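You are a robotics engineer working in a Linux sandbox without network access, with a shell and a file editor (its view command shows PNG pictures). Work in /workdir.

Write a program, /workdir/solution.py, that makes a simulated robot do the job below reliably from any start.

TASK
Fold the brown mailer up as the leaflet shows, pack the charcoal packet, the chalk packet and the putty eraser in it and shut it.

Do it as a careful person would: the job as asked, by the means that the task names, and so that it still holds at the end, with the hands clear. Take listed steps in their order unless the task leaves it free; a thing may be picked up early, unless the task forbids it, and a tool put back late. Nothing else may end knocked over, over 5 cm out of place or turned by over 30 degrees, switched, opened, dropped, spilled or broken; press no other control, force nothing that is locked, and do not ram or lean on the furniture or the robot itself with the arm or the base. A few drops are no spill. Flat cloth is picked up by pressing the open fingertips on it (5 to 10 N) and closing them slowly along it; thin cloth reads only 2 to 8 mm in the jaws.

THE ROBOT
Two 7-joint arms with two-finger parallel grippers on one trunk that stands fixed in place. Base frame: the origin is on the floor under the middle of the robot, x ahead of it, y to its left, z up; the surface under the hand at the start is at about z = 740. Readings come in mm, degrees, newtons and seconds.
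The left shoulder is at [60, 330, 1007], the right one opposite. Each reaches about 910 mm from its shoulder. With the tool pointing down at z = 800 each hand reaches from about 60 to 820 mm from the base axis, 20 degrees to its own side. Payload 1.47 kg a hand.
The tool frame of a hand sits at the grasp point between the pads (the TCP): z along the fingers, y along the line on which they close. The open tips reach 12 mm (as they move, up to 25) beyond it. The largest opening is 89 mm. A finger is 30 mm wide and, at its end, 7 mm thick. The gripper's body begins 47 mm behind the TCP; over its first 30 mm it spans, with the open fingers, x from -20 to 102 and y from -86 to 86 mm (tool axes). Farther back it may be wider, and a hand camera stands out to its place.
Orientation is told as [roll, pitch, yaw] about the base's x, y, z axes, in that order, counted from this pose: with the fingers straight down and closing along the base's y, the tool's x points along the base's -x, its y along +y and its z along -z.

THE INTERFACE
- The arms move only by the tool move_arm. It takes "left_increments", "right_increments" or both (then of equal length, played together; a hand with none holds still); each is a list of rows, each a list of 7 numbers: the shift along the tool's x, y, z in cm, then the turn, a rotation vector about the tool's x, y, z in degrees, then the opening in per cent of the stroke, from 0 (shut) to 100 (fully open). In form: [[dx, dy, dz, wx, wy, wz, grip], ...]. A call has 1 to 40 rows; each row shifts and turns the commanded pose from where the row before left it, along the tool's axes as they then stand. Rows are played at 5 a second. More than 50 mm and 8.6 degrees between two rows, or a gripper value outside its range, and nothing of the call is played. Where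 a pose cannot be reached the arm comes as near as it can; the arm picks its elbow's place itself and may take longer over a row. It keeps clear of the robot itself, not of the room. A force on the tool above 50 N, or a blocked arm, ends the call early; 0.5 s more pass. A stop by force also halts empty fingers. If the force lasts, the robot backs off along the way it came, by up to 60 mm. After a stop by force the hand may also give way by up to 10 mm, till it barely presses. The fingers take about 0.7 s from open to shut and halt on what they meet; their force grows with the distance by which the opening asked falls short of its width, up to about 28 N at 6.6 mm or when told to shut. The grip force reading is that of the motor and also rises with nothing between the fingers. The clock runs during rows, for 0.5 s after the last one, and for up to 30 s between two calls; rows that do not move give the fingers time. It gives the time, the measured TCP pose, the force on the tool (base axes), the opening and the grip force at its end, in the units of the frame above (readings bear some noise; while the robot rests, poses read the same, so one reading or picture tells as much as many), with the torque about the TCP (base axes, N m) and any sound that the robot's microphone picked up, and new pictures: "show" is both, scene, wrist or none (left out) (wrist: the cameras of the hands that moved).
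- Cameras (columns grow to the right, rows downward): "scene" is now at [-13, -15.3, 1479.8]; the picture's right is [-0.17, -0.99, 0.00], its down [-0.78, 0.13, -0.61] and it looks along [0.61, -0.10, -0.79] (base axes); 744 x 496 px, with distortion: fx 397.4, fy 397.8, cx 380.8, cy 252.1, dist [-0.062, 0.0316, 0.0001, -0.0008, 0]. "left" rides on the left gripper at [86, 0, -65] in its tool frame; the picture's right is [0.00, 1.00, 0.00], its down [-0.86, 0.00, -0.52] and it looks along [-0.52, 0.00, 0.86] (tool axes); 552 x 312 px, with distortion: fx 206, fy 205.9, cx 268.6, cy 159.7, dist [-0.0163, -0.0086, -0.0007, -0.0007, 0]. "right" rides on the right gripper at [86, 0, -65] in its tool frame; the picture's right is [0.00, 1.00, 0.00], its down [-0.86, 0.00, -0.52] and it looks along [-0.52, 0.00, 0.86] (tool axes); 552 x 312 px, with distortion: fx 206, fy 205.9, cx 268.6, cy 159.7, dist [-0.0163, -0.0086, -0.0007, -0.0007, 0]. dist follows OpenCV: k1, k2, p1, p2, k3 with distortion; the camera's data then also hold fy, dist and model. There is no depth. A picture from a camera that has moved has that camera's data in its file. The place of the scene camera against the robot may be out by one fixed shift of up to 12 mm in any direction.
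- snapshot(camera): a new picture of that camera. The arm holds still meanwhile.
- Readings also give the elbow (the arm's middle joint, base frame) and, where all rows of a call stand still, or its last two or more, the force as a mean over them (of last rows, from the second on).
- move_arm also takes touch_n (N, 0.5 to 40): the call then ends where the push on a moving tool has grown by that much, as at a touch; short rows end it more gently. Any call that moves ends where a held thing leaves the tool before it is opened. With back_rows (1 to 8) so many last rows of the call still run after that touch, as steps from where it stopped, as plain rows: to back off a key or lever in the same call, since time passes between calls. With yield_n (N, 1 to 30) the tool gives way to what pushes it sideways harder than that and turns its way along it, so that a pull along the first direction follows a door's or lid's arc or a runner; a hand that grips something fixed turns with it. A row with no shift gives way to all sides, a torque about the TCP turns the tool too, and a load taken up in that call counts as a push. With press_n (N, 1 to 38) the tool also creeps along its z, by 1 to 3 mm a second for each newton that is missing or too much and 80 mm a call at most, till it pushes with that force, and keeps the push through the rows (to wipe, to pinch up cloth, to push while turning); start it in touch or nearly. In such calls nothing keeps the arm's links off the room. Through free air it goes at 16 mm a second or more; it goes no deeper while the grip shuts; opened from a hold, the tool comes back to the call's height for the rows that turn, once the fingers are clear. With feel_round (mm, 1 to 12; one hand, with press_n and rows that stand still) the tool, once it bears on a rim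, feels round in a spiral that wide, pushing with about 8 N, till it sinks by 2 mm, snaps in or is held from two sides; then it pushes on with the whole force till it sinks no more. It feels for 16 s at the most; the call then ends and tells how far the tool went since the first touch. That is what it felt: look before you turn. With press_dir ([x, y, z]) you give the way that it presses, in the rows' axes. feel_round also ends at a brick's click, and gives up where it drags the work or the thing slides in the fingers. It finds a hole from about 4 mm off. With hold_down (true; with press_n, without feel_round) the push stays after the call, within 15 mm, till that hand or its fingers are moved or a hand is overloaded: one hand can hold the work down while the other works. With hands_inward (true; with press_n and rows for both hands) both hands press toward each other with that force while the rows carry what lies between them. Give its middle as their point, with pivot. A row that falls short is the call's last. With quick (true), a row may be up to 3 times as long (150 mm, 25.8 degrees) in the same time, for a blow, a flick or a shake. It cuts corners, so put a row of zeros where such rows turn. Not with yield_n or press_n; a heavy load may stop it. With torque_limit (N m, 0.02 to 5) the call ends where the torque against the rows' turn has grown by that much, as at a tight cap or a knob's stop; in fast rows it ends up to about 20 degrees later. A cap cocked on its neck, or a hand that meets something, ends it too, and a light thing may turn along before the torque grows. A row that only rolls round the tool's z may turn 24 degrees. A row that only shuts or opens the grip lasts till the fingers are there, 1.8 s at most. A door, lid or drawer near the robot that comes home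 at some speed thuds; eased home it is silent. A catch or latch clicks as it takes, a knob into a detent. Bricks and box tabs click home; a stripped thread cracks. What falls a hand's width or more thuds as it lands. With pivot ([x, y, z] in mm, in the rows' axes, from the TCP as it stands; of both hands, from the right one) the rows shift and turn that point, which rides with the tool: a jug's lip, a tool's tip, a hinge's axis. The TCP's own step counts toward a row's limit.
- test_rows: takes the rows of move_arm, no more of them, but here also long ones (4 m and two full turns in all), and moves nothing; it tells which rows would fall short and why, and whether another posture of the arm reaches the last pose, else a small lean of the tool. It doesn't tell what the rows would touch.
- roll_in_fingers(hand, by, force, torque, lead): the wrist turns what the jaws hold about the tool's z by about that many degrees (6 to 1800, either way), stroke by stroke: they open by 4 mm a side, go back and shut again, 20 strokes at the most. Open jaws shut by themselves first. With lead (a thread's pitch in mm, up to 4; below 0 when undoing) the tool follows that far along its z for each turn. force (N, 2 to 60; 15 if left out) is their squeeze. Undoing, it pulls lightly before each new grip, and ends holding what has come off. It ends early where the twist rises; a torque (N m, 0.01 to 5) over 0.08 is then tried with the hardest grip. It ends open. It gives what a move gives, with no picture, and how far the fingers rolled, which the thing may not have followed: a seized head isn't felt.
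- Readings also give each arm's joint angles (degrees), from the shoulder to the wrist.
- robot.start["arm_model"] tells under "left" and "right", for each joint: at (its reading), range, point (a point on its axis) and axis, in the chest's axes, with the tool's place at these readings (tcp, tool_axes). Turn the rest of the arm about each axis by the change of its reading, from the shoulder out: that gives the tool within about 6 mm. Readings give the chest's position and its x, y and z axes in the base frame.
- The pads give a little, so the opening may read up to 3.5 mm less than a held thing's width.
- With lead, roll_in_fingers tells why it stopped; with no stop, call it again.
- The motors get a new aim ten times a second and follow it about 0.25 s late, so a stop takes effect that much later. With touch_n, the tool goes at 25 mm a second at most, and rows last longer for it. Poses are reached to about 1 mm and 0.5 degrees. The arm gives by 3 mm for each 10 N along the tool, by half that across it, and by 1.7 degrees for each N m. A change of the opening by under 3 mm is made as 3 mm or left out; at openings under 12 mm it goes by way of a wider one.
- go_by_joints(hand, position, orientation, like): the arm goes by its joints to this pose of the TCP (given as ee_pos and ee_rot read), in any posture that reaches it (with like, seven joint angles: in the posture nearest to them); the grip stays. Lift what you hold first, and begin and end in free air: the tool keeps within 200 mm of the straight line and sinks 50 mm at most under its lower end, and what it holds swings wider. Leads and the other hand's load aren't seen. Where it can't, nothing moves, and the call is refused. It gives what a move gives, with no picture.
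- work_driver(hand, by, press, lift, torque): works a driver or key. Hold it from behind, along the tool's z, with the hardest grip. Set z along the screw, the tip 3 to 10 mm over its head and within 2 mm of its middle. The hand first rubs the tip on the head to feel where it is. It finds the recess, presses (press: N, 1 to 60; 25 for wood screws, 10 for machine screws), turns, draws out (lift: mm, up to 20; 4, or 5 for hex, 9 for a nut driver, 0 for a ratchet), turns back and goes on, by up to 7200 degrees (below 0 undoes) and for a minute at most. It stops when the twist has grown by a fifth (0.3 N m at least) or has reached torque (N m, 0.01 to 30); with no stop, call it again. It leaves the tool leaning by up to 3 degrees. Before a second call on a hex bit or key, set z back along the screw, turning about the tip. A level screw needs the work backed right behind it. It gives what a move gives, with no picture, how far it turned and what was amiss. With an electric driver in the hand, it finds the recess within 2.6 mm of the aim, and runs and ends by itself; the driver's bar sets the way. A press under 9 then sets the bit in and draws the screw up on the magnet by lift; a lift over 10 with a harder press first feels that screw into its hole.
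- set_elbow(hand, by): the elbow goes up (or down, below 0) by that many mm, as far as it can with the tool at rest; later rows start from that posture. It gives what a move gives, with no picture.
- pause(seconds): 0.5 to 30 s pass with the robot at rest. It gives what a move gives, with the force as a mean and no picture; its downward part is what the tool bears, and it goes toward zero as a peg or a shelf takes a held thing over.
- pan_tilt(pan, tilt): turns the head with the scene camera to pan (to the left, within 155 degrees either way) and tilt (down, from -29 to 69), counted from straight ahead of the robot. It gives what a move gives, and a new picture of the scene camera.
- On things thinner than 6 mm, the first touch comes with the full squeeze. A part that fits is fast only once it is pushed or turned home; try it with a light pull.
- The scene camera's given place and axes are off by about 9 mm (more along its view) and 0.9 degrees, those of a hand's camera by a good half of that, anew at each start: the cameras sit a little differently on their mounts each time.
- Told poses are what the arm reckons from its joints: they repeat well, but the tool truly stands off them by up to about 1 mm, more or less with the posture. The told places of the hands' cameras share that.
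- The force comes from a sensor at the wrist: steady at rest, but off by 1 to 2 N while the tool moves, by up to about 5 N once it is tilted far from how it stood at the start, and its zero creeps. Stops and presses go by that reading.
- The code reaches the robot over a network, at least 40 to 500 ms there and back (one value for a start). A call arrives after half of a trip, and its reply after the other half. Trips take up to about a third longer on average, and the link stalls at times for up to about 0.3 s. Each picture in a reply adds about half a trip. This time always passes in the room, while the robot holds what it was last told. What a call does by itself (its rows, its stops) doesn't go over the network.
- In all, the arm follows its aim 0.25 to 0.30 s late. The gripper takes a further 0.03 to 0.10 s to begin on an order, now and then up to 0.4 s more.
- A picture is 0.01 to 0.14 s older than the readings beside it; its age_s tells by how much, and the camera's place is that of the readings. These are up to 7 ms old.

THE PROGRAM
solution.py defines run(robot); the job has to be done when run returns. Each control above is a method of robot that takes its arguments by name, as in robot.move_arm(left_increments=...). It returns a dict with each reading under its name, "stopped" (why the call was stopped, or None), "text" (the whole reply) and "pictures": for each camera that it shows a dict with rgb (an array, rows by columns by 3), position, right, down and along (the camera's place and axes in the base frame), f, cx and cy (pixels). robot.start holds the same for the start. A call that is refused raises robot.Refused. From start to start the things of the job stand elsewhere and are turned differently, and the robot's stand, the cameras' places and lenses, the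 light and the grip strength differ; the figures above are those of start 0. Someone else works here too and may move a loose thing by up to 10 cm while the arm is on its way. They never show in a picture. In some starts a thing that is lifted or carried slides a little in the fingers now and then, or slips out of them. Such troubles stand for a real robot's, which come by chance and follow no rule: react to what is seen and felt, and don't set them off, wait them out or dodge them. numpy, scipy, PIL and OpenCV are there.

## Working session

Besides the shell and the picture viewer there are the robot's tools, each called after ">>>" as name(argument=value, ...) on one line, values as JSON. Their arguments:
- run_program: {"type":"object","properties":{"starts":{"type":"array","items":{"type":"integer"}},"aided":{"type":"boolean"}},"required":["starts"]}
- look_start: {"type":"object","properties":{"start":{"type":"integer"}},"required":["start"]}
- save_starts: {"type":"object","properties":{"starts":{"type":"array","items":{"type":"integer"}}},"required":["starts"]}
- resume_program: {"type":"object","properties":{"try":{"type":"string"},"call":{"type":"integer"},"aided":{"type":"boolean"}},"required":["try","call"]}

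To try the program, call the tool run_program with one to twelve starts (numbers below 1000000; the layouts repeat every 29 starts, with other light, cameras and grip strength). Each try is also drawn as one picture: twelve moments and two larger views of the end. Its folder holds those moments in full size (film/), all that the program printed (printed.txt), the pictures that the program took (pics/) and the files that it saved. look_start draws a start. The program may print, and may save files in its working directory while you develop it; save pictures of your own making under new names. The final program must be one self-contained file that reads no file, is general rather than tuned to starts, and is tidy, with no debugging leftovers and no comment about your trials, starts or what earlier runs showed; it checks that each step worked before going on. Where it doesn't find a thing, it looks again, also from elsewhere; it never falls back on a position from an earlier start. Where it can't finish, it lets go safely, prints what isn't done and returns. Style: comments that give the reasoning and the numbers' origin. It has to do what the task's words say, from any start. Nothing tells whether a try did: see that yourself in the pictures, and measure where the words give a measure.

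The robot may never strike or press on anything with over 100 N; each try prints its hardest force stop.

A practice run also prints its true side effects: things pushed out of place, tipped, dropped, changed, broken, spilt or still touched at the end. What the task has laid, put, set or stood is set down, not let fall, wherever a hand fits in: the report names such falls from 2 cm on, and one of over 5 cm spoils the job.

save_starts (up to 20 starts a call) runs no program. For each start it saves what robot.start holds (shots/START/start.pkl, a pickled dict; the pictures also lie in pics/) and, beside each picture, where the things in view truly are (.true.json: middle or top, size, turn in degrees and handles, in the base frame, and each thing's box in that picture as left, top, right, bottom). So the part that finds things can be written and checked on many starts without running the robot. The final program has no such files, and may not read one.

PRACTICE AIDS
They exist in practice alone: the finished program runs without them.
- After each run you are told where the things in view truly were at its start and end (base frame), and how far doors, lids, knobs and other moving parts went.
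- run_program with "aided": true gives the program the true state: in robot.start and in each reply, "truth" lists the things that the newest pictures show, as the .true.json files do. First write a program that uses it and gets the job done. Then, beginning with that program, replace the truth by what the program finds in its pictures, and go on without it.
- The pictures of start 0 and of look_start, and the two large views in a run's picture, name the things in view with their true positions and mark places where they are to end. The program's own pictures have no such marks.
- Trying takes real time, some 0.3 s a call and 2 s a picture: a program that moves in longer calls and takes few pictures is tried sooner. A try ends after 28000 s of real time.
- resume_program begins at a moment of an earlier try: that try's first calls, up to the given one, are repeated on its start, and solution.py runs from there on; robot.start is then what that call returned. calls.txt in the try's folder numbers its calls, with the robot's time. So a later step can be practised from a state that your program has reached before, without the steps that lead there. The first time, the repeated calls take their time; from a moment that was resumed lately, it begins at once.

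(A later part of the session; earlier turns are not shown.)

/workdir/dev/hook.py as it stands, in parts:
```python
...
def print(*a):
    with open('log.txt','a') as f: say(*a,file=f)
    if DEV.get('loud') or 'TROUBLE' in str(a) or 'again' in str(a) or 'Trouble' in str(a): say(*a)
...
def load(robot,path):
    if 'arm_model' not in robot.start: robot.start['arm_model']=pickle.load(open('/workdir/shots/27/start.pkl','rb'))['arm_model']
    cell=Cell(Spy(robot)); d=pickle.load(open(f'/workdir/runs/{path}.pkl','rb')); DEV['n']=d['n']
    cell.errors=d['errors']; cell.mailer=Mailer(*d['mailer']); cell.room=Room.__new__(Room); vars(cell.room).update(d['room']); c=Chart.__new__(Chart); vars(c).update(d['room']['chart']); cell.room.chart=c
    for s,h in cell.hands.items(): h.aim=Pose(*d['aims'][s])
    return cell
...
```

```bash
cd /workdir && cat src/7_shut.py src/8_run.py dev/hook.py dev/load.py
```

```text
# ------------------------------------------------------------------- shutting

# Where a hand holds a side wall clear of the wing above it: v, w and forward lean.
UNDER_WING = (-16, 56, 25)


def inspect(cell, name, angles):
    """Gauge a crease of the lid, which the scene camera sees only against the box
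    itself. So the right hand looks across the box, from above its right end."""
    hand = cell.hands[RIGHT]
    lookout = hand.pose((150, 0, 290), down(0), WIDE)
    hand.prepare(lookout)
    hand.go(lookout)
    gauge(cell, name, angles, None if name == 'lid' else UPRIGHT_LID)
    hand.withdraw()
    return cell.mailer.angles[name]


def fold_tuck(cell):
    """Pinch the tuck from the side and roll the wrist with it about its crease."""
    hand, holder = cell.hands[LEFT], cell.hands[RIGHT]
    start = cell.mailer.angles.get('tuck', 0)

    def at(angle, opening=0., back=0.):
        lid = cell.mailer.angles['lid'] + 2 * (angle > start)  # it follows the tuck a little
        angles = {**cell.mailer.angles, 'lid': lid, 'tuck': angle}
        axes = rx(angle + lid) @ ry(78) @ down(0)
        return hand.pose(on(angles, 'tuck', 56, 266, CARD / 2) - axes[:, 2] * back, axes, opening)

    pinch_side_wall(cell, holder, *UNDER_WING)
    hand.prepare(at(start, 40, 90), *map(at, np.linspace(start, 132, 4)))
    hand.go(at(start, 40, 90))
    hand.go(at(start, 40), step=15)
    if not 1 < hand.grip(0) < 6:
        raise Trouble('the fingers have missed the tuck')
    hand.go(*map(at, np.linspace(start, 132, 23)[1:]), step=8)
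    cell.wait(20)
    hand.go(*map(at, range(126, 77, -6)), step=8)
    hand.grip(24)
    hand.withdraw((80, 0, 15))
    leave_wall(holder)
    if inspect(cell, 'tuck', (80, 60, 45, 30, 15, 0)) < 80:
        raise Trouble('the tuck does not stay folded')


def fold_wing(cell, side):
    """The shut fingers push the wing round from behind. It has to rest a little past
    square, to pass inside the side wall; the lid gives way under the push."""
    hand, holder = cell.hands[side], cell.hands[-side]

    def at(angle, along=40., off=1.):
        lid = cell.mailer.angles['lid'] + np.interp(angle, (0, 20, 90, 160), (0, 6, 0, -7))
        tip = on({**cell.mailer.angles, ('wing', 1): angle, 'lid': lid}, ('wing', 1), 82 + along, 160, -off)
        azimuth = np.interp(angle, (0, 160), (12, -45))
        corner = (np.interp(angle, (20, 70), (0, 11)), -np.interp(angle, (90, 150), (5, 2)), 0)
        return hand.pose(tip, lean(azimuth, 50, azimuth + 180), 0, corner)

    def outside():
        return hand.shifted((0, 0, 40), at(0, 110, 26))

    pinch_side_wall(cell, holder, *UNDER_WING)
    hand.prepare(outside(), at(0), at(80), at(154))
    hand.go(outside(), at(0, 40, 21), step=20)
    hand.go(*map(at, range(0, 155, 7)), step=8)
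    cell.wait(10)
    hand.go(*map(at, range(140, 79, -12)), at(80, off=70), step=12)
    hand.withdraw((60, 0, 60))
    leave_wall(holder)
    if inspect(cell, ('wing', side), (94, 74, 50, 25, 0)) < 94:
        raise Trouble(f'the {hand.name} wing does not stay folded')


def lower_lid(cell, hand):
    """One open hand rides on the lid and the tuck like a saddle. It keeps the tuck
    bent in while it brings the lid down, so that the tuck passes inside the front wall."""
    def saddle(lid, tuck, along):
        tilt = np.interp(lid, (0, 15, 30, 60), (0, 10, 18, 28))
        angles = {**cell.mailer.angles, 'lid': lid, 'tuck': tuck}
        front = on(angles, 'tuck', 0, 224 + along)
        rot, shift = panel_frames(angles)['lid']
        across = rx(tilt)[:, 1]
        opening = (shift - front) @ rot[:, 2] / (across @ rot[:, 2])
        return hand.pose(front + across * opening / 2, rx(tilt) @ down(0), opening)

    def rear_finger(lid, opening, tilt, off=0.):
        tip = on({**cell.mailer.angles, 'lid': lid}, 'lid', 0, 199.5, -off)
        return hand.pose(tip, rx(tilt) @ down(0), opening, (0, -opening / 2, 0))

    def over(shift, opening):
        return hand.shifted(shift, saddle(start, 78, 46))._replace(opening=opening)

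    start = cell.mailer.angles['lid']
    hand.prepare(over((120, 0, 110), 70), over((0, 0, 60), 70), saddle(52, 116, 42), rear_finger(88, 88, 12))
    hand.go(over((120, 0, 110), 70))
    look(cell)
    hand.go(over((0, 0, 110), 70), over((0, 0, 60), 70), over((0, 6, 12), 62), saddle(start, 90, 46), step=15)
    # With the lid at 52 degrees the tuck's tip passes the rim; at 116 it is well inside.
    hand.go(*(saddle(lid, 116, 48 - lid / 6.5) for lid in np.linspace(start, 52, 5)), saddle(60, 114, 34), step=4)
    hand.go(*(rear_finger(*place) for place in ((64, 75, 26), (72, 85, 20), (80, 88, 15), (88, 88, 12))), step=3)
    hand.go(rear_finger(88, 88, 12, 60), step=8)
    hand.withdraw((0, 0, 40))
    cell.mailer.angles['tuck'] = 112  # inside the box, however far the lid is down


def shut_lid(cell):
    hand = cell.hands[LEFT]
    stages = (90, 80, 70, 60, 45, 30, 15, 0)

    def fingertip(w):
        return hand.pose((0, -33, w), rx(12) @ down(0))

    if cell.mailer.angles['lid'] < 60:
        lower_lid(cell, hand)
        if inspect(cell, 'lid', stages) < 60:
            raise Trouble('the tuck has not gone in')
    # The lid springs back unless it is pressed a little below the rim, which is at w = 76.
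    hand.prepare(fingertip(160), fingertip(70))
    hand.go(fingertip(160))
    look(cell)
    hand.go(fingertip(160), fingertip(120), step=10)
    hand.go(fingertip(70), step=3, touch_n=8)
    pressed_to = hand.tip()[2]
    hand.withdraw((0, 0, 70))
    if inspect(cell, 'lid', stages) < 90 or pressed_to > 79:
        raise Trouble('the lid does not stay shut')


# -------------------------------------------------------------------- the job

# Each step begins and ends with both hands free, and may be done a second time.
STEPS = (('laying the blank square', survey),
         ('the front wall', fold_front_wall),
         ('the back wall', fold_back_wall),
         ('making room', make_room),
         ('the left ears', fold_left_ears),
         ('the right end', fold_right_end),
         ('the left end', fold_left_end),
         *((f'packing the {good.name}', partial(pack_good, good=good)) for good in GOODS),
         ('the tuck', fold_tuck),
         ('the left wing', partial(fold_wing, side=LEFT)),
         ('the right wing', partial(fold_wing, side=RIGHT)),
         ('shutting the lid', shut_lid))


def let_go(cell):
    """Free both hands from whatever they press or pinch: open, and back out along the fingers."""
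    for hand in cell.hands.values():
        with suppress(Trouble):
            if hand.reading('grip_force') > 5 and hand.reading('grip_width') > 1.5:
                hand.grip(min(hand.reading('grip_width') + 15, WIDE))
            if hand.force()[2] > 10:
                hand.release()
            hand.sync()
            if hand.tip()[0] < 230 or hand.tip()[2] < 150:
                hand.go(hand.aim._replace(position=hand.aim.position - 110 * hand.aim.axes[:, 2]),
                        step=15, exact=False)
                hand.withdraw()


def accomplish(cell, what, step):
    for _ in range(3):
        try:
            step(cell)
            return True
        except Trouble as trouble:
            print(f'Trouble with {what}: {trouble}.')
            if cell.room:  # before that, no hand has come near anything
                let_go(cell)
    return False


def run(robot):
    cell = Cell(robot)
    for number, (what, step) in enumerate(STEPS):
        if not accomplish(cell, what, step):
            print(f'Not done: {", ".join(what for what, _ in STEPS[number:])}.')
            return
    print('The mailer is folded, packed and shut.')

# ======================================================= DEV ONLY (not in the final file)
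import pickle,time,traceback
np.set_printoptions(precision=1,suppress=True,linewidth=220)
say=print
def print(*a):
    with open('log.txt','a') as f: say(*a,file=f)
    if DEV.get('loud') or 'TROUBLE' in str(a) or 'again' in str(a) or 'Trouble' in str(a): say(*a)
PIV={'back wall':(0,51.5),'front wall':(0,-51.5),'left outer wall':(-93.2,0),'right outer wall':(93.2,0)}
KEY={'back wall':'back','front wall':'front','lid':'lid','tuck flap':'tuck'}
for _n,_s in(('right',1),('left',-1)):
    for _a,_b in(('outer wall','outer'),('wall top','top'),('inner wall','inner'),('back ear','back ear'),('front ear','front ear'),('lid wing','wing')): KEY[f'{_n} {_a}']=(_b,_s)
def short(k): return k[0].upper() if isinstance(k,str) else 'RL'[k[1]<0]+''.join(w[0] for w in k[0].split())
DEV=dict(n=0,T={},quiet=False,t0=time.time())
def truth_mailer():
    T=DEV['T']
    if 'brown mailer' not in T: return None
    m=T['brown mailer']; ang={KEY[k]:T[k]['now'] for k in KEY if k in T}
    P=[(p,T[k]['pivot'][:2]) for k,p in PIV.items() if k in T]+[((0,0),m['centre'][:2])]
    A,B=np.array([p[0] for p in P],float),np.array([p[1] for p in P],float); a=A-A.mean(0); b=B-B.mean(0)
    yaw=np.degrees(np.arctan2((a[:,0]*b[:,1]-a[:,1]*b[:,0]).sum(),(a*b).sum())) if len(A)>2 else m['yaw']
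    return Mailer([*(B.mean(0)-rz(yaw)[:2,:2]@A.mean(0)),740.],yaw,ang)
def angs(A): return ' '.join(f'{short(k)}{v:.0f}' for k,v in A.items() if abs(v)>=1.5)
def log(cell,tag,*hands):
    t=truth_mailer()
    print(f"[{DEV['n']}] {tag}",*[f'{h.name[0]}{h.tip()}F{h.force()}' for h in hands],(angs(t.angles)+f" d{cell.mailer.from_base(t.origin)[:2]} {wrap(t.yaw-cell.mailer.yaw):.1f}") if t and cell.mailer else '')
class Spy:
    def __init__(s,r): s.r=r; s.start=r.start; s.Refused=r.Refused
    def __getattr__(s,k):
        def f(**a):
            DEV['n']+=1
            try: rep=getattr(s.r,k)(**a)
            except s.r.Refused as e: print('   refused',k,str(e)[:150]); raise
            if 'truth' in rep and rep.get('pictures') and 'scene' in rep['pictures']: DEV['T']={t['name'].replace('brown mailer ',''):t for t in rep['truth']}
            for l in rep['text'].split('\n'):
                if not l.startswith(('time:','left_','right_','chest','head pan','left joints allow','right joints allow','stops so far','taken')) and 'as was asked' not in l and not (k=='test_rows' and OKTEXT in l): print(f"   >{DEV['n']}",k[:4],l[:230])
            return rep
        return f
OKTEXT='every row is in reach'
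_look=look
def look(cell,*a,**k):
    try: fit=_look(cell,*a,**k)
    except Trouble: log(cell,'LOOK FAILED'); raise
    t=truth_mailer(); bad=' '.join(f'{short(n)}~{cell.mailer.angles[n]:.0f}' for n in fit.sigma if n not in('x','y','yaw') and t and abs(cell.mailer.angles[n]-t.angles.get(n,0))>3)
    if not DEV['quiet']: log(cell,f'look n{fit.count} s{fit.spread:.2f} {bad} |')
    return fit
def save(cell,tag):
    pickle.dump(dict(n=DEV['n'],errors=cell.errors,mailer=(cell.mailer.origin,cell.mailer.yaw,cell.mailer.angles),room=cell.room and {k:(vars(v) if k=='chart' else v) for k,v in vars(cell.room).items()},aims={s:tuple(h.aim) for s,h in cell.hands.items()}),open(f'state_{tag}.pkl','wb'))
    print(f"== {tag} done at call {DEV['n']} t={cell.reply['time']:.0f}s real={time.time()-DEV['t0']:.0f}s")
def load(robot,path):
    if 'arm_model' not in robot.start: robot.start['arm_model']=pickle.load(open('/workdir/shots/27/start.pkl','rb'))['arm_model']
    cell=Cell(Spy(robot)); d=pickle.load(open(f'/workdir/runs/{path}.pkl','rb')); DEV['n']=d['n']
    cell.errors=d['errors']; cell.mailer=Mailer(*d['mailer']); cell.room=Room.__new__(Room); vars(cell.room).update(d['room']); c=Chart.__new__(Chart); vars(c).update(d['room']['chart']); cell.room.chart=c
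    for s,h in cell.hands.items(): h.aim=Pose(*d['aims'][s])
    return cell
def traced(name,*sides):
    f=globals()[name]
    def g(cell,*a,**k):
        r=f(cell,*a,**k); cell.view('scene'); DEV['n']+=0; log(cell,name,*cell.hands.values()); return r
    globals()[name]=g
def steps(cell,*names):
    table=dict(zip(ALL,STEPS))
    for n in names:
        what,step=table[n]
        def wrapped(cell):
            try: step(cell)
            except Trouble as e:
                cell.view('scene'); log(cell,f'TROUBLE {e} @ '+' < '.join(f'{f.name}:{f.lineno}' for f in traceback.extract_tb(e.__traceback__)[:0:-1]),*cell.hands.values()); raise
        if not accomplish(cell,what,wrapped): say('GAVE UP',n); return
        save(cell,n)
    say('ALL DONE')
_wait=Cell.wait
def wait(cell,s):
    _wait(cell,s)
    if not DEV['quiet']: cell.view('scene'); log(cell,'held',*cell.hands.values())
Cell.wait=wait
def good_err(good,b):
    t=DEV['T'].get(good.name)
    if b is None: return 'None'
    yaw=np.degrees(np.arctan2(b.axes[1,0],b.axes[0,0]))-(90 if good.size[0]<good.size[1] else 0)
    if not t: return f'{b.centre} {yaw:.0f}'
    return f"err{b.centre-t['centre']} {wrap(yaw-t['yaw'],180):.1f} pitch{np.degrees(np.arcsin(b.axes[2,0])):.1f}/{t['tilt']}"
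_fit_good=fit_good
def fit_good(cell,view,good,guess,free):
    b=_fit_good(cell,view,good,guess,free)
    if not DEV['quiet']:
        if DEV.get('aided'): cell.view('scene')
        print(f"[{DEV['n']}] fit {good.name[:5]} {free} {good_err(good,b)}", b and cell.mailer.from_base(b.centre))
    return b
_gauge=gauge
def gauge(cell,name,angles,creases=None):
    views=[]; _v=cell.view; cell.view=lambda c:(views.append(_v(c)),views[-1])[1]
    try: a=_gauge(cell,name,angles,creases)
    finally: del cell.view
    ev=[v.card*cell.room.is_bare(v.ground(TABLE))-v.table for v in views]
    S=np.array([[(v.silhouette(Mailer(cell.mailer.origin,cell.mailer.yaw,{**cell.mailer.angles,name:x}))*e).sum() for v,e in zip(views,ev)] for x in angles]); S-=S[0]
    log(cell,f'gauge {short(name)}={a} '+' '.join(f'{x}:'+'/'.join(f'{y:.0f}' for y in r) for x,r in list(zip(angles,S))[1:4])+' |'); return a
_grip=Hand.grip
def grip(self,o):
    w=_grip(self,o)
    if w>o+1 or self.reading('grip_force')>2: print(f"[{DEV['n']}] grip {self.name[0]} {o:.0f} -> {w:.1f} {float(self.reading('grip_force')):.0f}N")
    return w
Hand.grip=grip
ALL=('survey','front','back','room','ears','right','left','chalk','eraser','charcoal','tuck','lwing','rwing','lid')
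_swing=Hand.swing
def swing(self,pose,path=()):
    a=np.radians(self.reading('joint angles')); _swing(self,pose,path); b=np.radians(self.reading('joint angles'))
    if not self.cell.room: return
    m=self.cell.mailer; P=edge_points(m,slice(None),EDGE_PLACE); best=1e9
    for t in np.linspace(0,1,30):
        p,R,J,_=self.chain.forward(a+t*(b-a)); pts=np.array([(0,45,12),(0,-45,12),(0,0,24),(100,0,-70),(0,80,-55),(0,-80,-55),(-55,0,-90)])@R.T+p
        best=min(best,np.linalg.norm(pts[:,None]-P,axis=2).min(),np.linalg.norm(J[3:,None]-P,axis=2).min()-50)
    if best<70: print(f"[{DEV['n']}] swing {self.name[0]} clearance {best:.0f} dq{np.degrees(b-a)}")
Hand.swing=swing
_look2=look
def look(cell,*a,**k):
    m=cell.mailer.copy(); fit=_look2(cell,*a,**k); d=m.from_base(cell.mailer.origin)[:2]; y=wrap(cell.mailer.yaw-m.yaw)
    if np.hypot(*d)>5 or abs(y)>2.5: print(f'      MOVED {d} {y:.1f}')
    return fit
import glob,pickle,json,numpy as np
np.set_printoptions(precision=1,suppress=True,linewidth=200)
for f in sorted(glob.glob('/workdir/src/*.py')): exec(compile(open(f).read(),f,'exec'))
def shot(s):
    T={}
    for c in ['scene','left','right']:
        for t in json.load(open(f'/workdir/shots/{s}/pics/000_{c}.true.json'))['things']: T[t['name']]=t
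    return pickle.load(open(f'/workdir/shots/{s}/start.pkl','rb')),T
def pic(path):
    d=json.load(open(path.replace('.png','.json'))); d={k:(np.array(v) if isinstance(v,list) else v) for k,v in d.items()}; d['rgb']=cv2.imread(path)[...,::-1]; return d
import os
def state(run,tag):
    d=pickle.load(open(f'/workdir/runs/{run}/state_{tag}.pkl','rb')); return d['errors'],Mailer(*d['mailer'])
def pics(run): return sorted((f for f in os.listdir(f'/workdir/runs/{run}/pics') if f.endswith('.png')),key=lambda f:int(f.split('_')[0]))
def vw(run,f,errors): return View(pic(f'/workdir/runs/{run}/pics/{f}'),errors[f.split('_')[1][:-4]])
def overlay(view,m,size=(552,368),zoom=True):
    im=np.ascontiguousarray(view.picture['rgb'][...,::-1]); k=3; im=cv2.resize(im,None,fx=k,fy=k,interpolation=cv2.INTER_CUBIC)
    for f in m.faces()[::2]: cv2.polylines(im,[np.round((view.project(f)+.5)*k).astype(np.int32)],True,(0,255,255),1,cv2.LINE_AA)
    if zoom and im.shape[1]>2000:
        c=view.project([m.to_base((0,0,70))])[0]*k; im=cv2.getRectSubPix(im,(900,600),(float(c[0]),float(c[1])))
    return cv2.resize(im,size,interpolation=cv2.INTER_AREA)
def fake(run,tag):
    d=pickle.load(open(f'/workdir/runs/{run}/state_{tag}.pkl','rb'))
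    class C: pass
    cell=C(); cell.errors=d['errors']; cell.mailer=Mailer(*d['mailer']); cell.room=Room.__new__(Room); vars(cell.room).update(d['room']); c=Chart.__new__(Chart); vars(c).update(d['room']['chart']); cell.room.chart=c
    return cell
```

```bash
cd /workdir; ls runs | tail -20; grep -h "swing" runs/077_*/log.txt
```

```text
074_start0
074_start10
074_start20
074_start6
075_start11
075_start13
075_start15
075_start17
075_start23
075_start26
075_start6
075_start9
076_start1
076_start10
076_start17
076_start6
077_start10
077_start17
077_start2
077_start3
[98] swing r clearance 41 dq[-238.9   -1.   260.1  -13.3  -49.3   13.1   41.2]
[97] swing r clearance 6 dq[-234.2  -10.5  254.2   -7.1  -48.1    3.6   38. ]
[268] swing l clearance 9 dq[ 223.9  -55.4 -283.2  -16.1   83.3   15.8  282.7]
[91] swing r clearance 39 dq[-246.5   -8.3  267.1   -9.   -49.2    5.9   41.9]
[261] swing l clearance 19 dq[ 222.8  -39.3 -288.9   -8.8   88.2   18.   271.6]
[98] swing r clearance 42 dq[-243.1   -7.2  258.9   -7.1  -41.     5.6   32.5]
[269] swing l clearance 12 dq[ 228.   -43.4 -289.2  -11.6   83.7   18.8  278.1]
[740] swing l clearance 41 dq[-128.2   96.3  184.5   15.3  -82.9   -5.1  -35.4]
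```

```bash
cd /workdir && python3 -c "
import pickle,numpy as np
np.set_printoptions(precision=2,suppress=True,linewidth=200)
s=pickle.load(open('shots/27/start.pkl','rb'))
for k,v in s['arm_model']['right'].items(): print(k,np.array(v))
print(s['text'][:1500])
"; sed -n 1,400p runs/077_start17/log.txt | grep -n "== left" 
```

```text
at [  79.09  -32.94  -44.61  117.66  -22.61   87.48 -139.53]
range [[-175.  175.]
 [-116.  118.]
 [-175.  175.]
 [  -3.  181.]
 [-175.  175.]
 [ -95.  178.]
 [-175.  175.]]
point [[  60.  -330.     0. ]
 [  60.  -330.     0. ]
 [  29.9 -486.4  245.9]
 [  72.  -462.6  266.2]
 [ 353.7 -260.4  321.7]
 [ 353.7 -260.4  321.7]
 [ 411.3 -211.3  224.5]]
axis [[ 0.    0.    1.  ]
 [-0.98  0.19  0.  ]
 [-0.1  -0.53  0.84]
 [-0.59  0.71  0.38]
 [ 0.76  0.65 -0.05]
 [-0.65  0.76 -0.  ]
 [-0.   -0.   -1.  ]]
slides [False False False False False False False]
tcp [ 411.2 -211.9   74.7]
tool_axes [[-1. -0.  0.]
 [-0.  1. -0.]
 [-0. -0. -1.]]
time: 0.0
left_ee_pos: [542.3, 183.0, 979.4]
left_ee_rot: [0.0, 0.0, 0.1]
left_contact_force: [0.0, 0.0, 0.0]
left_ft_torque: [0.0, 0.0, 0.0]
left_grip_width: 88.8
left_grip_force: 0.1
left_joint angles: [125.5, -32.2, -93.5, 105.7, -33.5, 74.8, -138.9]
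left_elbow: [194.9, 428.9, 1253.0]
right_ee_pos: [411.3, -211.7, 1081.6]
right_ee_rot: [-0.2, 0.0, 0.1]
right_contact_force: [0.0, 0.0, 0.0]
right_ft_torque: [0.0, 0.0, 0.0]
right_grip_width: 88.8
right_grip_force: 0.1
right_joint angles: [79.1, -32.9, -44.6, 117.7, -22.6, 87.5, -139.5]
right_elbow: [72.0, -463.1, 1273.2]
chest position: [0.2, -0.1, 1006.9]
chest axes: [[1.0, 0.0004, 0.0], [-0.0004, 1.0, 0.0], [0.0, 0.0, 1.0]]
head pan, tilt: [-0.7, 55.3]
56:== left done at call 285 t=525s real=1054s
```

```bash
cd /workdir && ls runs/077_start17 | head -30; sed -n 90,100p runs/077_start17/calls.txt | cut -c1-400; sed -n 262,272p runs/077_start17/calls.txt | cut -c1-400; sed -n 56,140p runs/077_start17/log.txt | cut -c1-260
```

```text
calls.txt
film
film.png
log.txt
pics
printed.txt
solution.py
state_back.pkl
state_ears.pkl
state_front.pkl
state_left.pkl
state_right.pkl
state_room.pkl
state_survey.pkl
90 167.6 s snapshot
91 169.1 s move_arm
92 171.1 s move_arm
93 172.9 s move_arm
94 174.5 s move_arm
95 176.2 s move_arm
96 182.3 s go_by_joints
97 182.3 s test_rows
98 183.5 s go_by_joints
99 183.6 s test_rows
100 186.7 s move_arm
262 470.3 s snapshot
263 470.4 s snapshot
264 473.7 s move_arm
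265 475.1 s move_arm
266 476.5 s move_arm
267 484.5 s go_by_joints
268 484.5 s test_rows
269 486.5 s move_arm
270 492.1 s move_arm
271 494.4 s move_arm
272 494.5 s snapshot
== left done at call 285 t=525s real=1054s
[287] fit chalk (0, 1, 5) err[-0.5  1.3  0. ] -0.4 pitch0.0/0 [421.  -15.2  17. ]
[293] fit chalk (0, 1, 2, 5) err[ 0.6 -0.4  2.7] -0.3 pitch0.0/0 [422.7 -14.2  19.7]
[296] fit chalk (0, 1, 2, 5) err[0.5 0.1 1.5] -0.0 pitch0.0/0 [422.3 -14.3  18.5]
[299] fit chalk (0, 1, 2, 5) err[-0.2 -0.7 -0.3] 0.1 pitch0.0/0 [423.  -15.   16.7]
[303] grip r 47 -> 50.2 19N
[307] look n330 s0.38  | B89 F89 Ro90 Rt82 Ri97 Li88 d[-0.2  0.5] -0.4
   >308 move heard: thud
   >308 move stopped in row 10 (right hand): the held thing left the tool; the commanded pose is now the measured one
The chalk packet: it has slipped out of the fingers. Trying again.
[314] fit chalk (0, 1, 5) err[-5.5 -0.3  9. ] 0.2 pitch0.0/0 [133.4 -42.1  17. ]
[320] fit chalk (0, 1, 2, 5) err[-1.8  0.1  5.2] -0.3 pitch0.0/0 [133.4 -38.4  13.2]
[323] fit chalk (0, 1, 2, 5) err[-1.3  0.7  2.8] -0.1 pitch0.0/0 [132.9 -37.9  10.8]
[326] fit chalk (0, 1, 2, 5) err[-1.3  1.8 -0.5] -0.0 pitch0.0/0 [131.8 -37.8   7.5]
The chalk packet: the fingers do not get down beside it. Trying again.
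   >329 move right hand out of reach, approached as far as the arm can: row 15 (row 15: joint 7 at its end (1 is at the shoulder); short by 1.0 mm and 8.0 degrees)
   >330 move right hand out of reach, approached as far as the arm can: row 1 (row 1: joint 7 at its end (1 is at the shoulder); short by 4.0 mm and 4.0 degrees)
[338] fit chalk (0, 1, 5) err[-5.9  0.   9. ] -0.7 pitch0.0/0 [140.2 -42.2  17. ]
[344] fit chalk (0, 1, 2, 5) err[-1.7  0.9  4.9] 0.9 pitch0.0/0 [139.7 -37.9  12.9]
[347] fit chalk (0, 1, 2, 5) err[-0.9  0.3  3.1] 0.4 pitch0.0/0 [140.4 -37.2  11.1]
[350] fit chalk (0, 1, 2, 5) err[-3.1 16.4 -0.4] -6.6 pitch0.0/0 [142.3 -37.6   7.6]
The chalk packet: the fingers do not get down beside it. Trying again.
[358] fit chalk (0, 1, 5) err[-5.9 -0.1  9. ] 0.4 pitch0.0/0 [158.4 -42.1  17. ]
[364] fit chalk (0, 1, 2, 5) err[-1.6  0.8  5.5] 0.3 pitch0.0/0 [158.  -37.7  13.5]
[367] fit chalk (0, 1, 2, 5) err[-0.9  1.1  2.8] 0.3 pitch0.0/0 [157.7 -37.   10.8]
[370] fit chalk (0, 1, 2, 5) err[ 0.6  0.2 -0.1] -0.1 pitch0.0/0 [158.7 -35.6   7.9]
The chalk packet: the fingers do not get down beside it. Trying again.
[378] fit chalk (0, 1, 5) err[-5.8 -0.6  9. ] -0.4 pitch0.0/0 [166.  -40.7  17. ]
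[384] fit chalk (0, 1, 2, 5) err[-0.8 -0.8  4. ] -0.4 pitch0.0/0 [166.7 -35.8  12. ]
[387] fit chalk (0, 1, 2, 5) err[-0.3 -0.2  1.6] -0.2 pitch0.0/0 [166.3 -35.3   9.6]
[390] fit chalk (0, 1, 2, 5) err[-0.3  1.5  0.1] 0.1 pitch0.0/0 [165.5 -35.1   8.1]
The chalk packet: the fingers do not get down beside it. Trying again.
[400] fit chalk (0, 1, 5) err[-5.8  0.1  9. ] 1.0 pitch0.0/0 [170.4 -40.2  17. ]
[406] fit chalk (0, 1, 2, 5) err[-0.6  0.4  4.4] -0.7 pitch0.0/0 [170.6 -35.   12.4]
[409] fit chalk (0, 1, 2, 5) err[-1.3  1.1  1.9] -0.4 pitch0.0/0 [169.9 -35.6   9.9]
[412] fit chalk (0, 1, 2, 5) err[0.6 0.5 0.3] -0.6 pitch0.0/0 [170.7 -33.8   8.3]
The chalk packet: the fingers do not get down beside it. Trying again.
[420] fit chalk (0, 1, 5) err[-6.2 -1.1  9. ] -0.7 pitch0.0/0 [179.7 -39.5  17. ]
[426] fit chalk (0, 1, 2, 5) err[-1.1  0.4  2.3] -0.2 pitch0.0/0 [178.8 -34.3  10.3]
[429] fit chalk (0, 1, 2, 5) err[-0.6  0.1  0.9] -0.4 pitch0.0/0 [179.2 -33.9   8.9]
[432] fit chalk (0, 1, 2, 5) err[-0.5  0.5 -0.6] -0.5 pitch0.0/0 [178.7 -33.7   7.4]
The chalk packet: the fingers do not get down beside it. Trying again.
[440] fit chalk (0, 1, 5) err[-5.7 -1.3  9. ] -1.6 pitch0.0/0 [184.9 -39.6  17. ]
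[446] fit chalk (0, 1, 2, 5) err[-0.3  0.3  3.2] -0.5 pitch0.0/0 [184.  -34.   11.2]
[449] fit chalk (0, 1, 2, 5) err[ 0.3 -0.1  2. ] -0.5 pitch0.0/0 [184.3 -33.5  10. ]
[452] fit chalk (0, 1, 2, 5) err[0.2 0.7 0.3] -0.5 pitch0.0/0 [183.6 -33.5   8.3]
The chalk packet: the fingers do not get down beside it. Trying again.
[459] TROUBLE it is not in its place in the box @ pack_good:1462 r[255.  -65.9 319.2]F[ 0.4  0.4 -0.6] l[264.9 -12.5 319.5]F[-0.   0.2  0.1] B90 F90 Ro90 Rt95 Ri85 Rfe90 Lt92 d[ 66.2 -22.7] 5.9
Trouble with packing the chalk packet: it is not in its place in the box.
[461] fit chalk (0, 1, 5) err[-6.  -1.1  9. ] -2.4 pitch0.0/0 [187.8 -39.1  17. ]
[467] fit chalk (0, 1, 2, 5) err[-0.9 -0.1  4. ] -0.3 pitch0.0/0 [187.3 -34.   12. ]
[470] fit chalk (0, 1, 2, 5) err[-0.3 -0.1  1.7] -0.5 pitch0.0/0 [187.4 -33.3   9.7]
[473] fit chalk (0, 1, 2, 5) err[0.1 0.  0.6] -0.5 pitch0.0/0 [187.3 -32.9   8.6]
The chalk packet: the fingers do not get down beside it. Trying again.
   >476 move right hand out of reach, approached as far as the arm can: row 15 (row 15: joint 7 at its end (1 is at the shoulder); short by 1.0 mm and 8.0 degrees)
   >477 move right hand out of reach, approached as far as the arm can: row 1 (row 1: joint 7 at its end (1 is at the shoulder); short by 4.0 mm and 4.0 degrees)
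[478] grip r 56 -> 59.3 7N
[483] fit chalk (0, 1, 5) None None
[485] fit chalk (0, 1, 2, 5) None None
   >486 move heard: thud
[489] fit chalk (0, 1, 5) err[14.4 -3.9 -8. ] 1.5 pitch0.0/23 [274.6 -33.6  17. ]
[495] fit chalk (0, 1, 2, 5) None None
The chalk packet: it has moved. Trying again.
[503] fit chalk (0, 1, 5) err[12.7 -3.8 -8. ] 5.2 pitch0.0/23 [274.4 -35.3  17. ]
[509] fit chalk (0, 1, 2, 5) None None
The chalk packet: it has moved. Trying again.
[515] fit chalk (0, 1, 5) err[15.1 -3.5 -8. ] -0.3 pitch0.0/23 [274.4 -32.8  17. ]
[520] fit chalk (0, 1, 2, 5) None None
The chalk packet: it has moved. Trying again.
[526] fit chalk (0, 1, 5) err[14.3 -3.8 -8. ] 1.8 pitch0.0/23 [274.5 -33.6  17. ]
[531] fit chalk (0, 1, 2, 5) None None
The chalk packet: it has moved. Trying again.
[539] fit chalk (0, 1, 5) err[14.4 -3.9 -8. ] 1.6 pitch0.0/23 [274.6 -33.6  17. ]
[545] fit chalk (0, 1, 2, 5) None None
The chalk packet: it has moved. Trying again.
[551] fit chalk (0, 1, 5) err[12.7 -3.8 -8. ] 5.6 pitch0.0/23 [274.4 -35.3  17. ]
[556] fit chalk (0, 1, 2, 5) None None
The chalk packet: it has moved. Trying again.
[562] fit chalk (0, 1, 5) err[13.5 -3.9 -8. ] 3.0 pitch0.0/23 [274.6 -34.5  17. ]
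[567] fit chalk (0, 1, 2, 5) None None
The chalk packet: it has moved. Trying again.
[572] TROUBLE it is not in its place in the box @ pack_good:1462 r[254.8 -65.8 320.1]F[ 0.4 -0.3 -0.9] l[265.  -12.4 319.6]F[0.1 0.3 0.1] B90 F90 Ro90 Rt93 Ri86 Lo90 Lt92 d[ 215.  -171.8] 68.9
Trouble with packing the chalk packet: it is not in its place in the box.
[574] fit chalk (0, 1, 5) err[13.  -3.9 -8. ] 4.8 pitch0.0/23 [274.5 -35.   17. ]
[579] fit chalk (0, 1, 2, 5) None None
```

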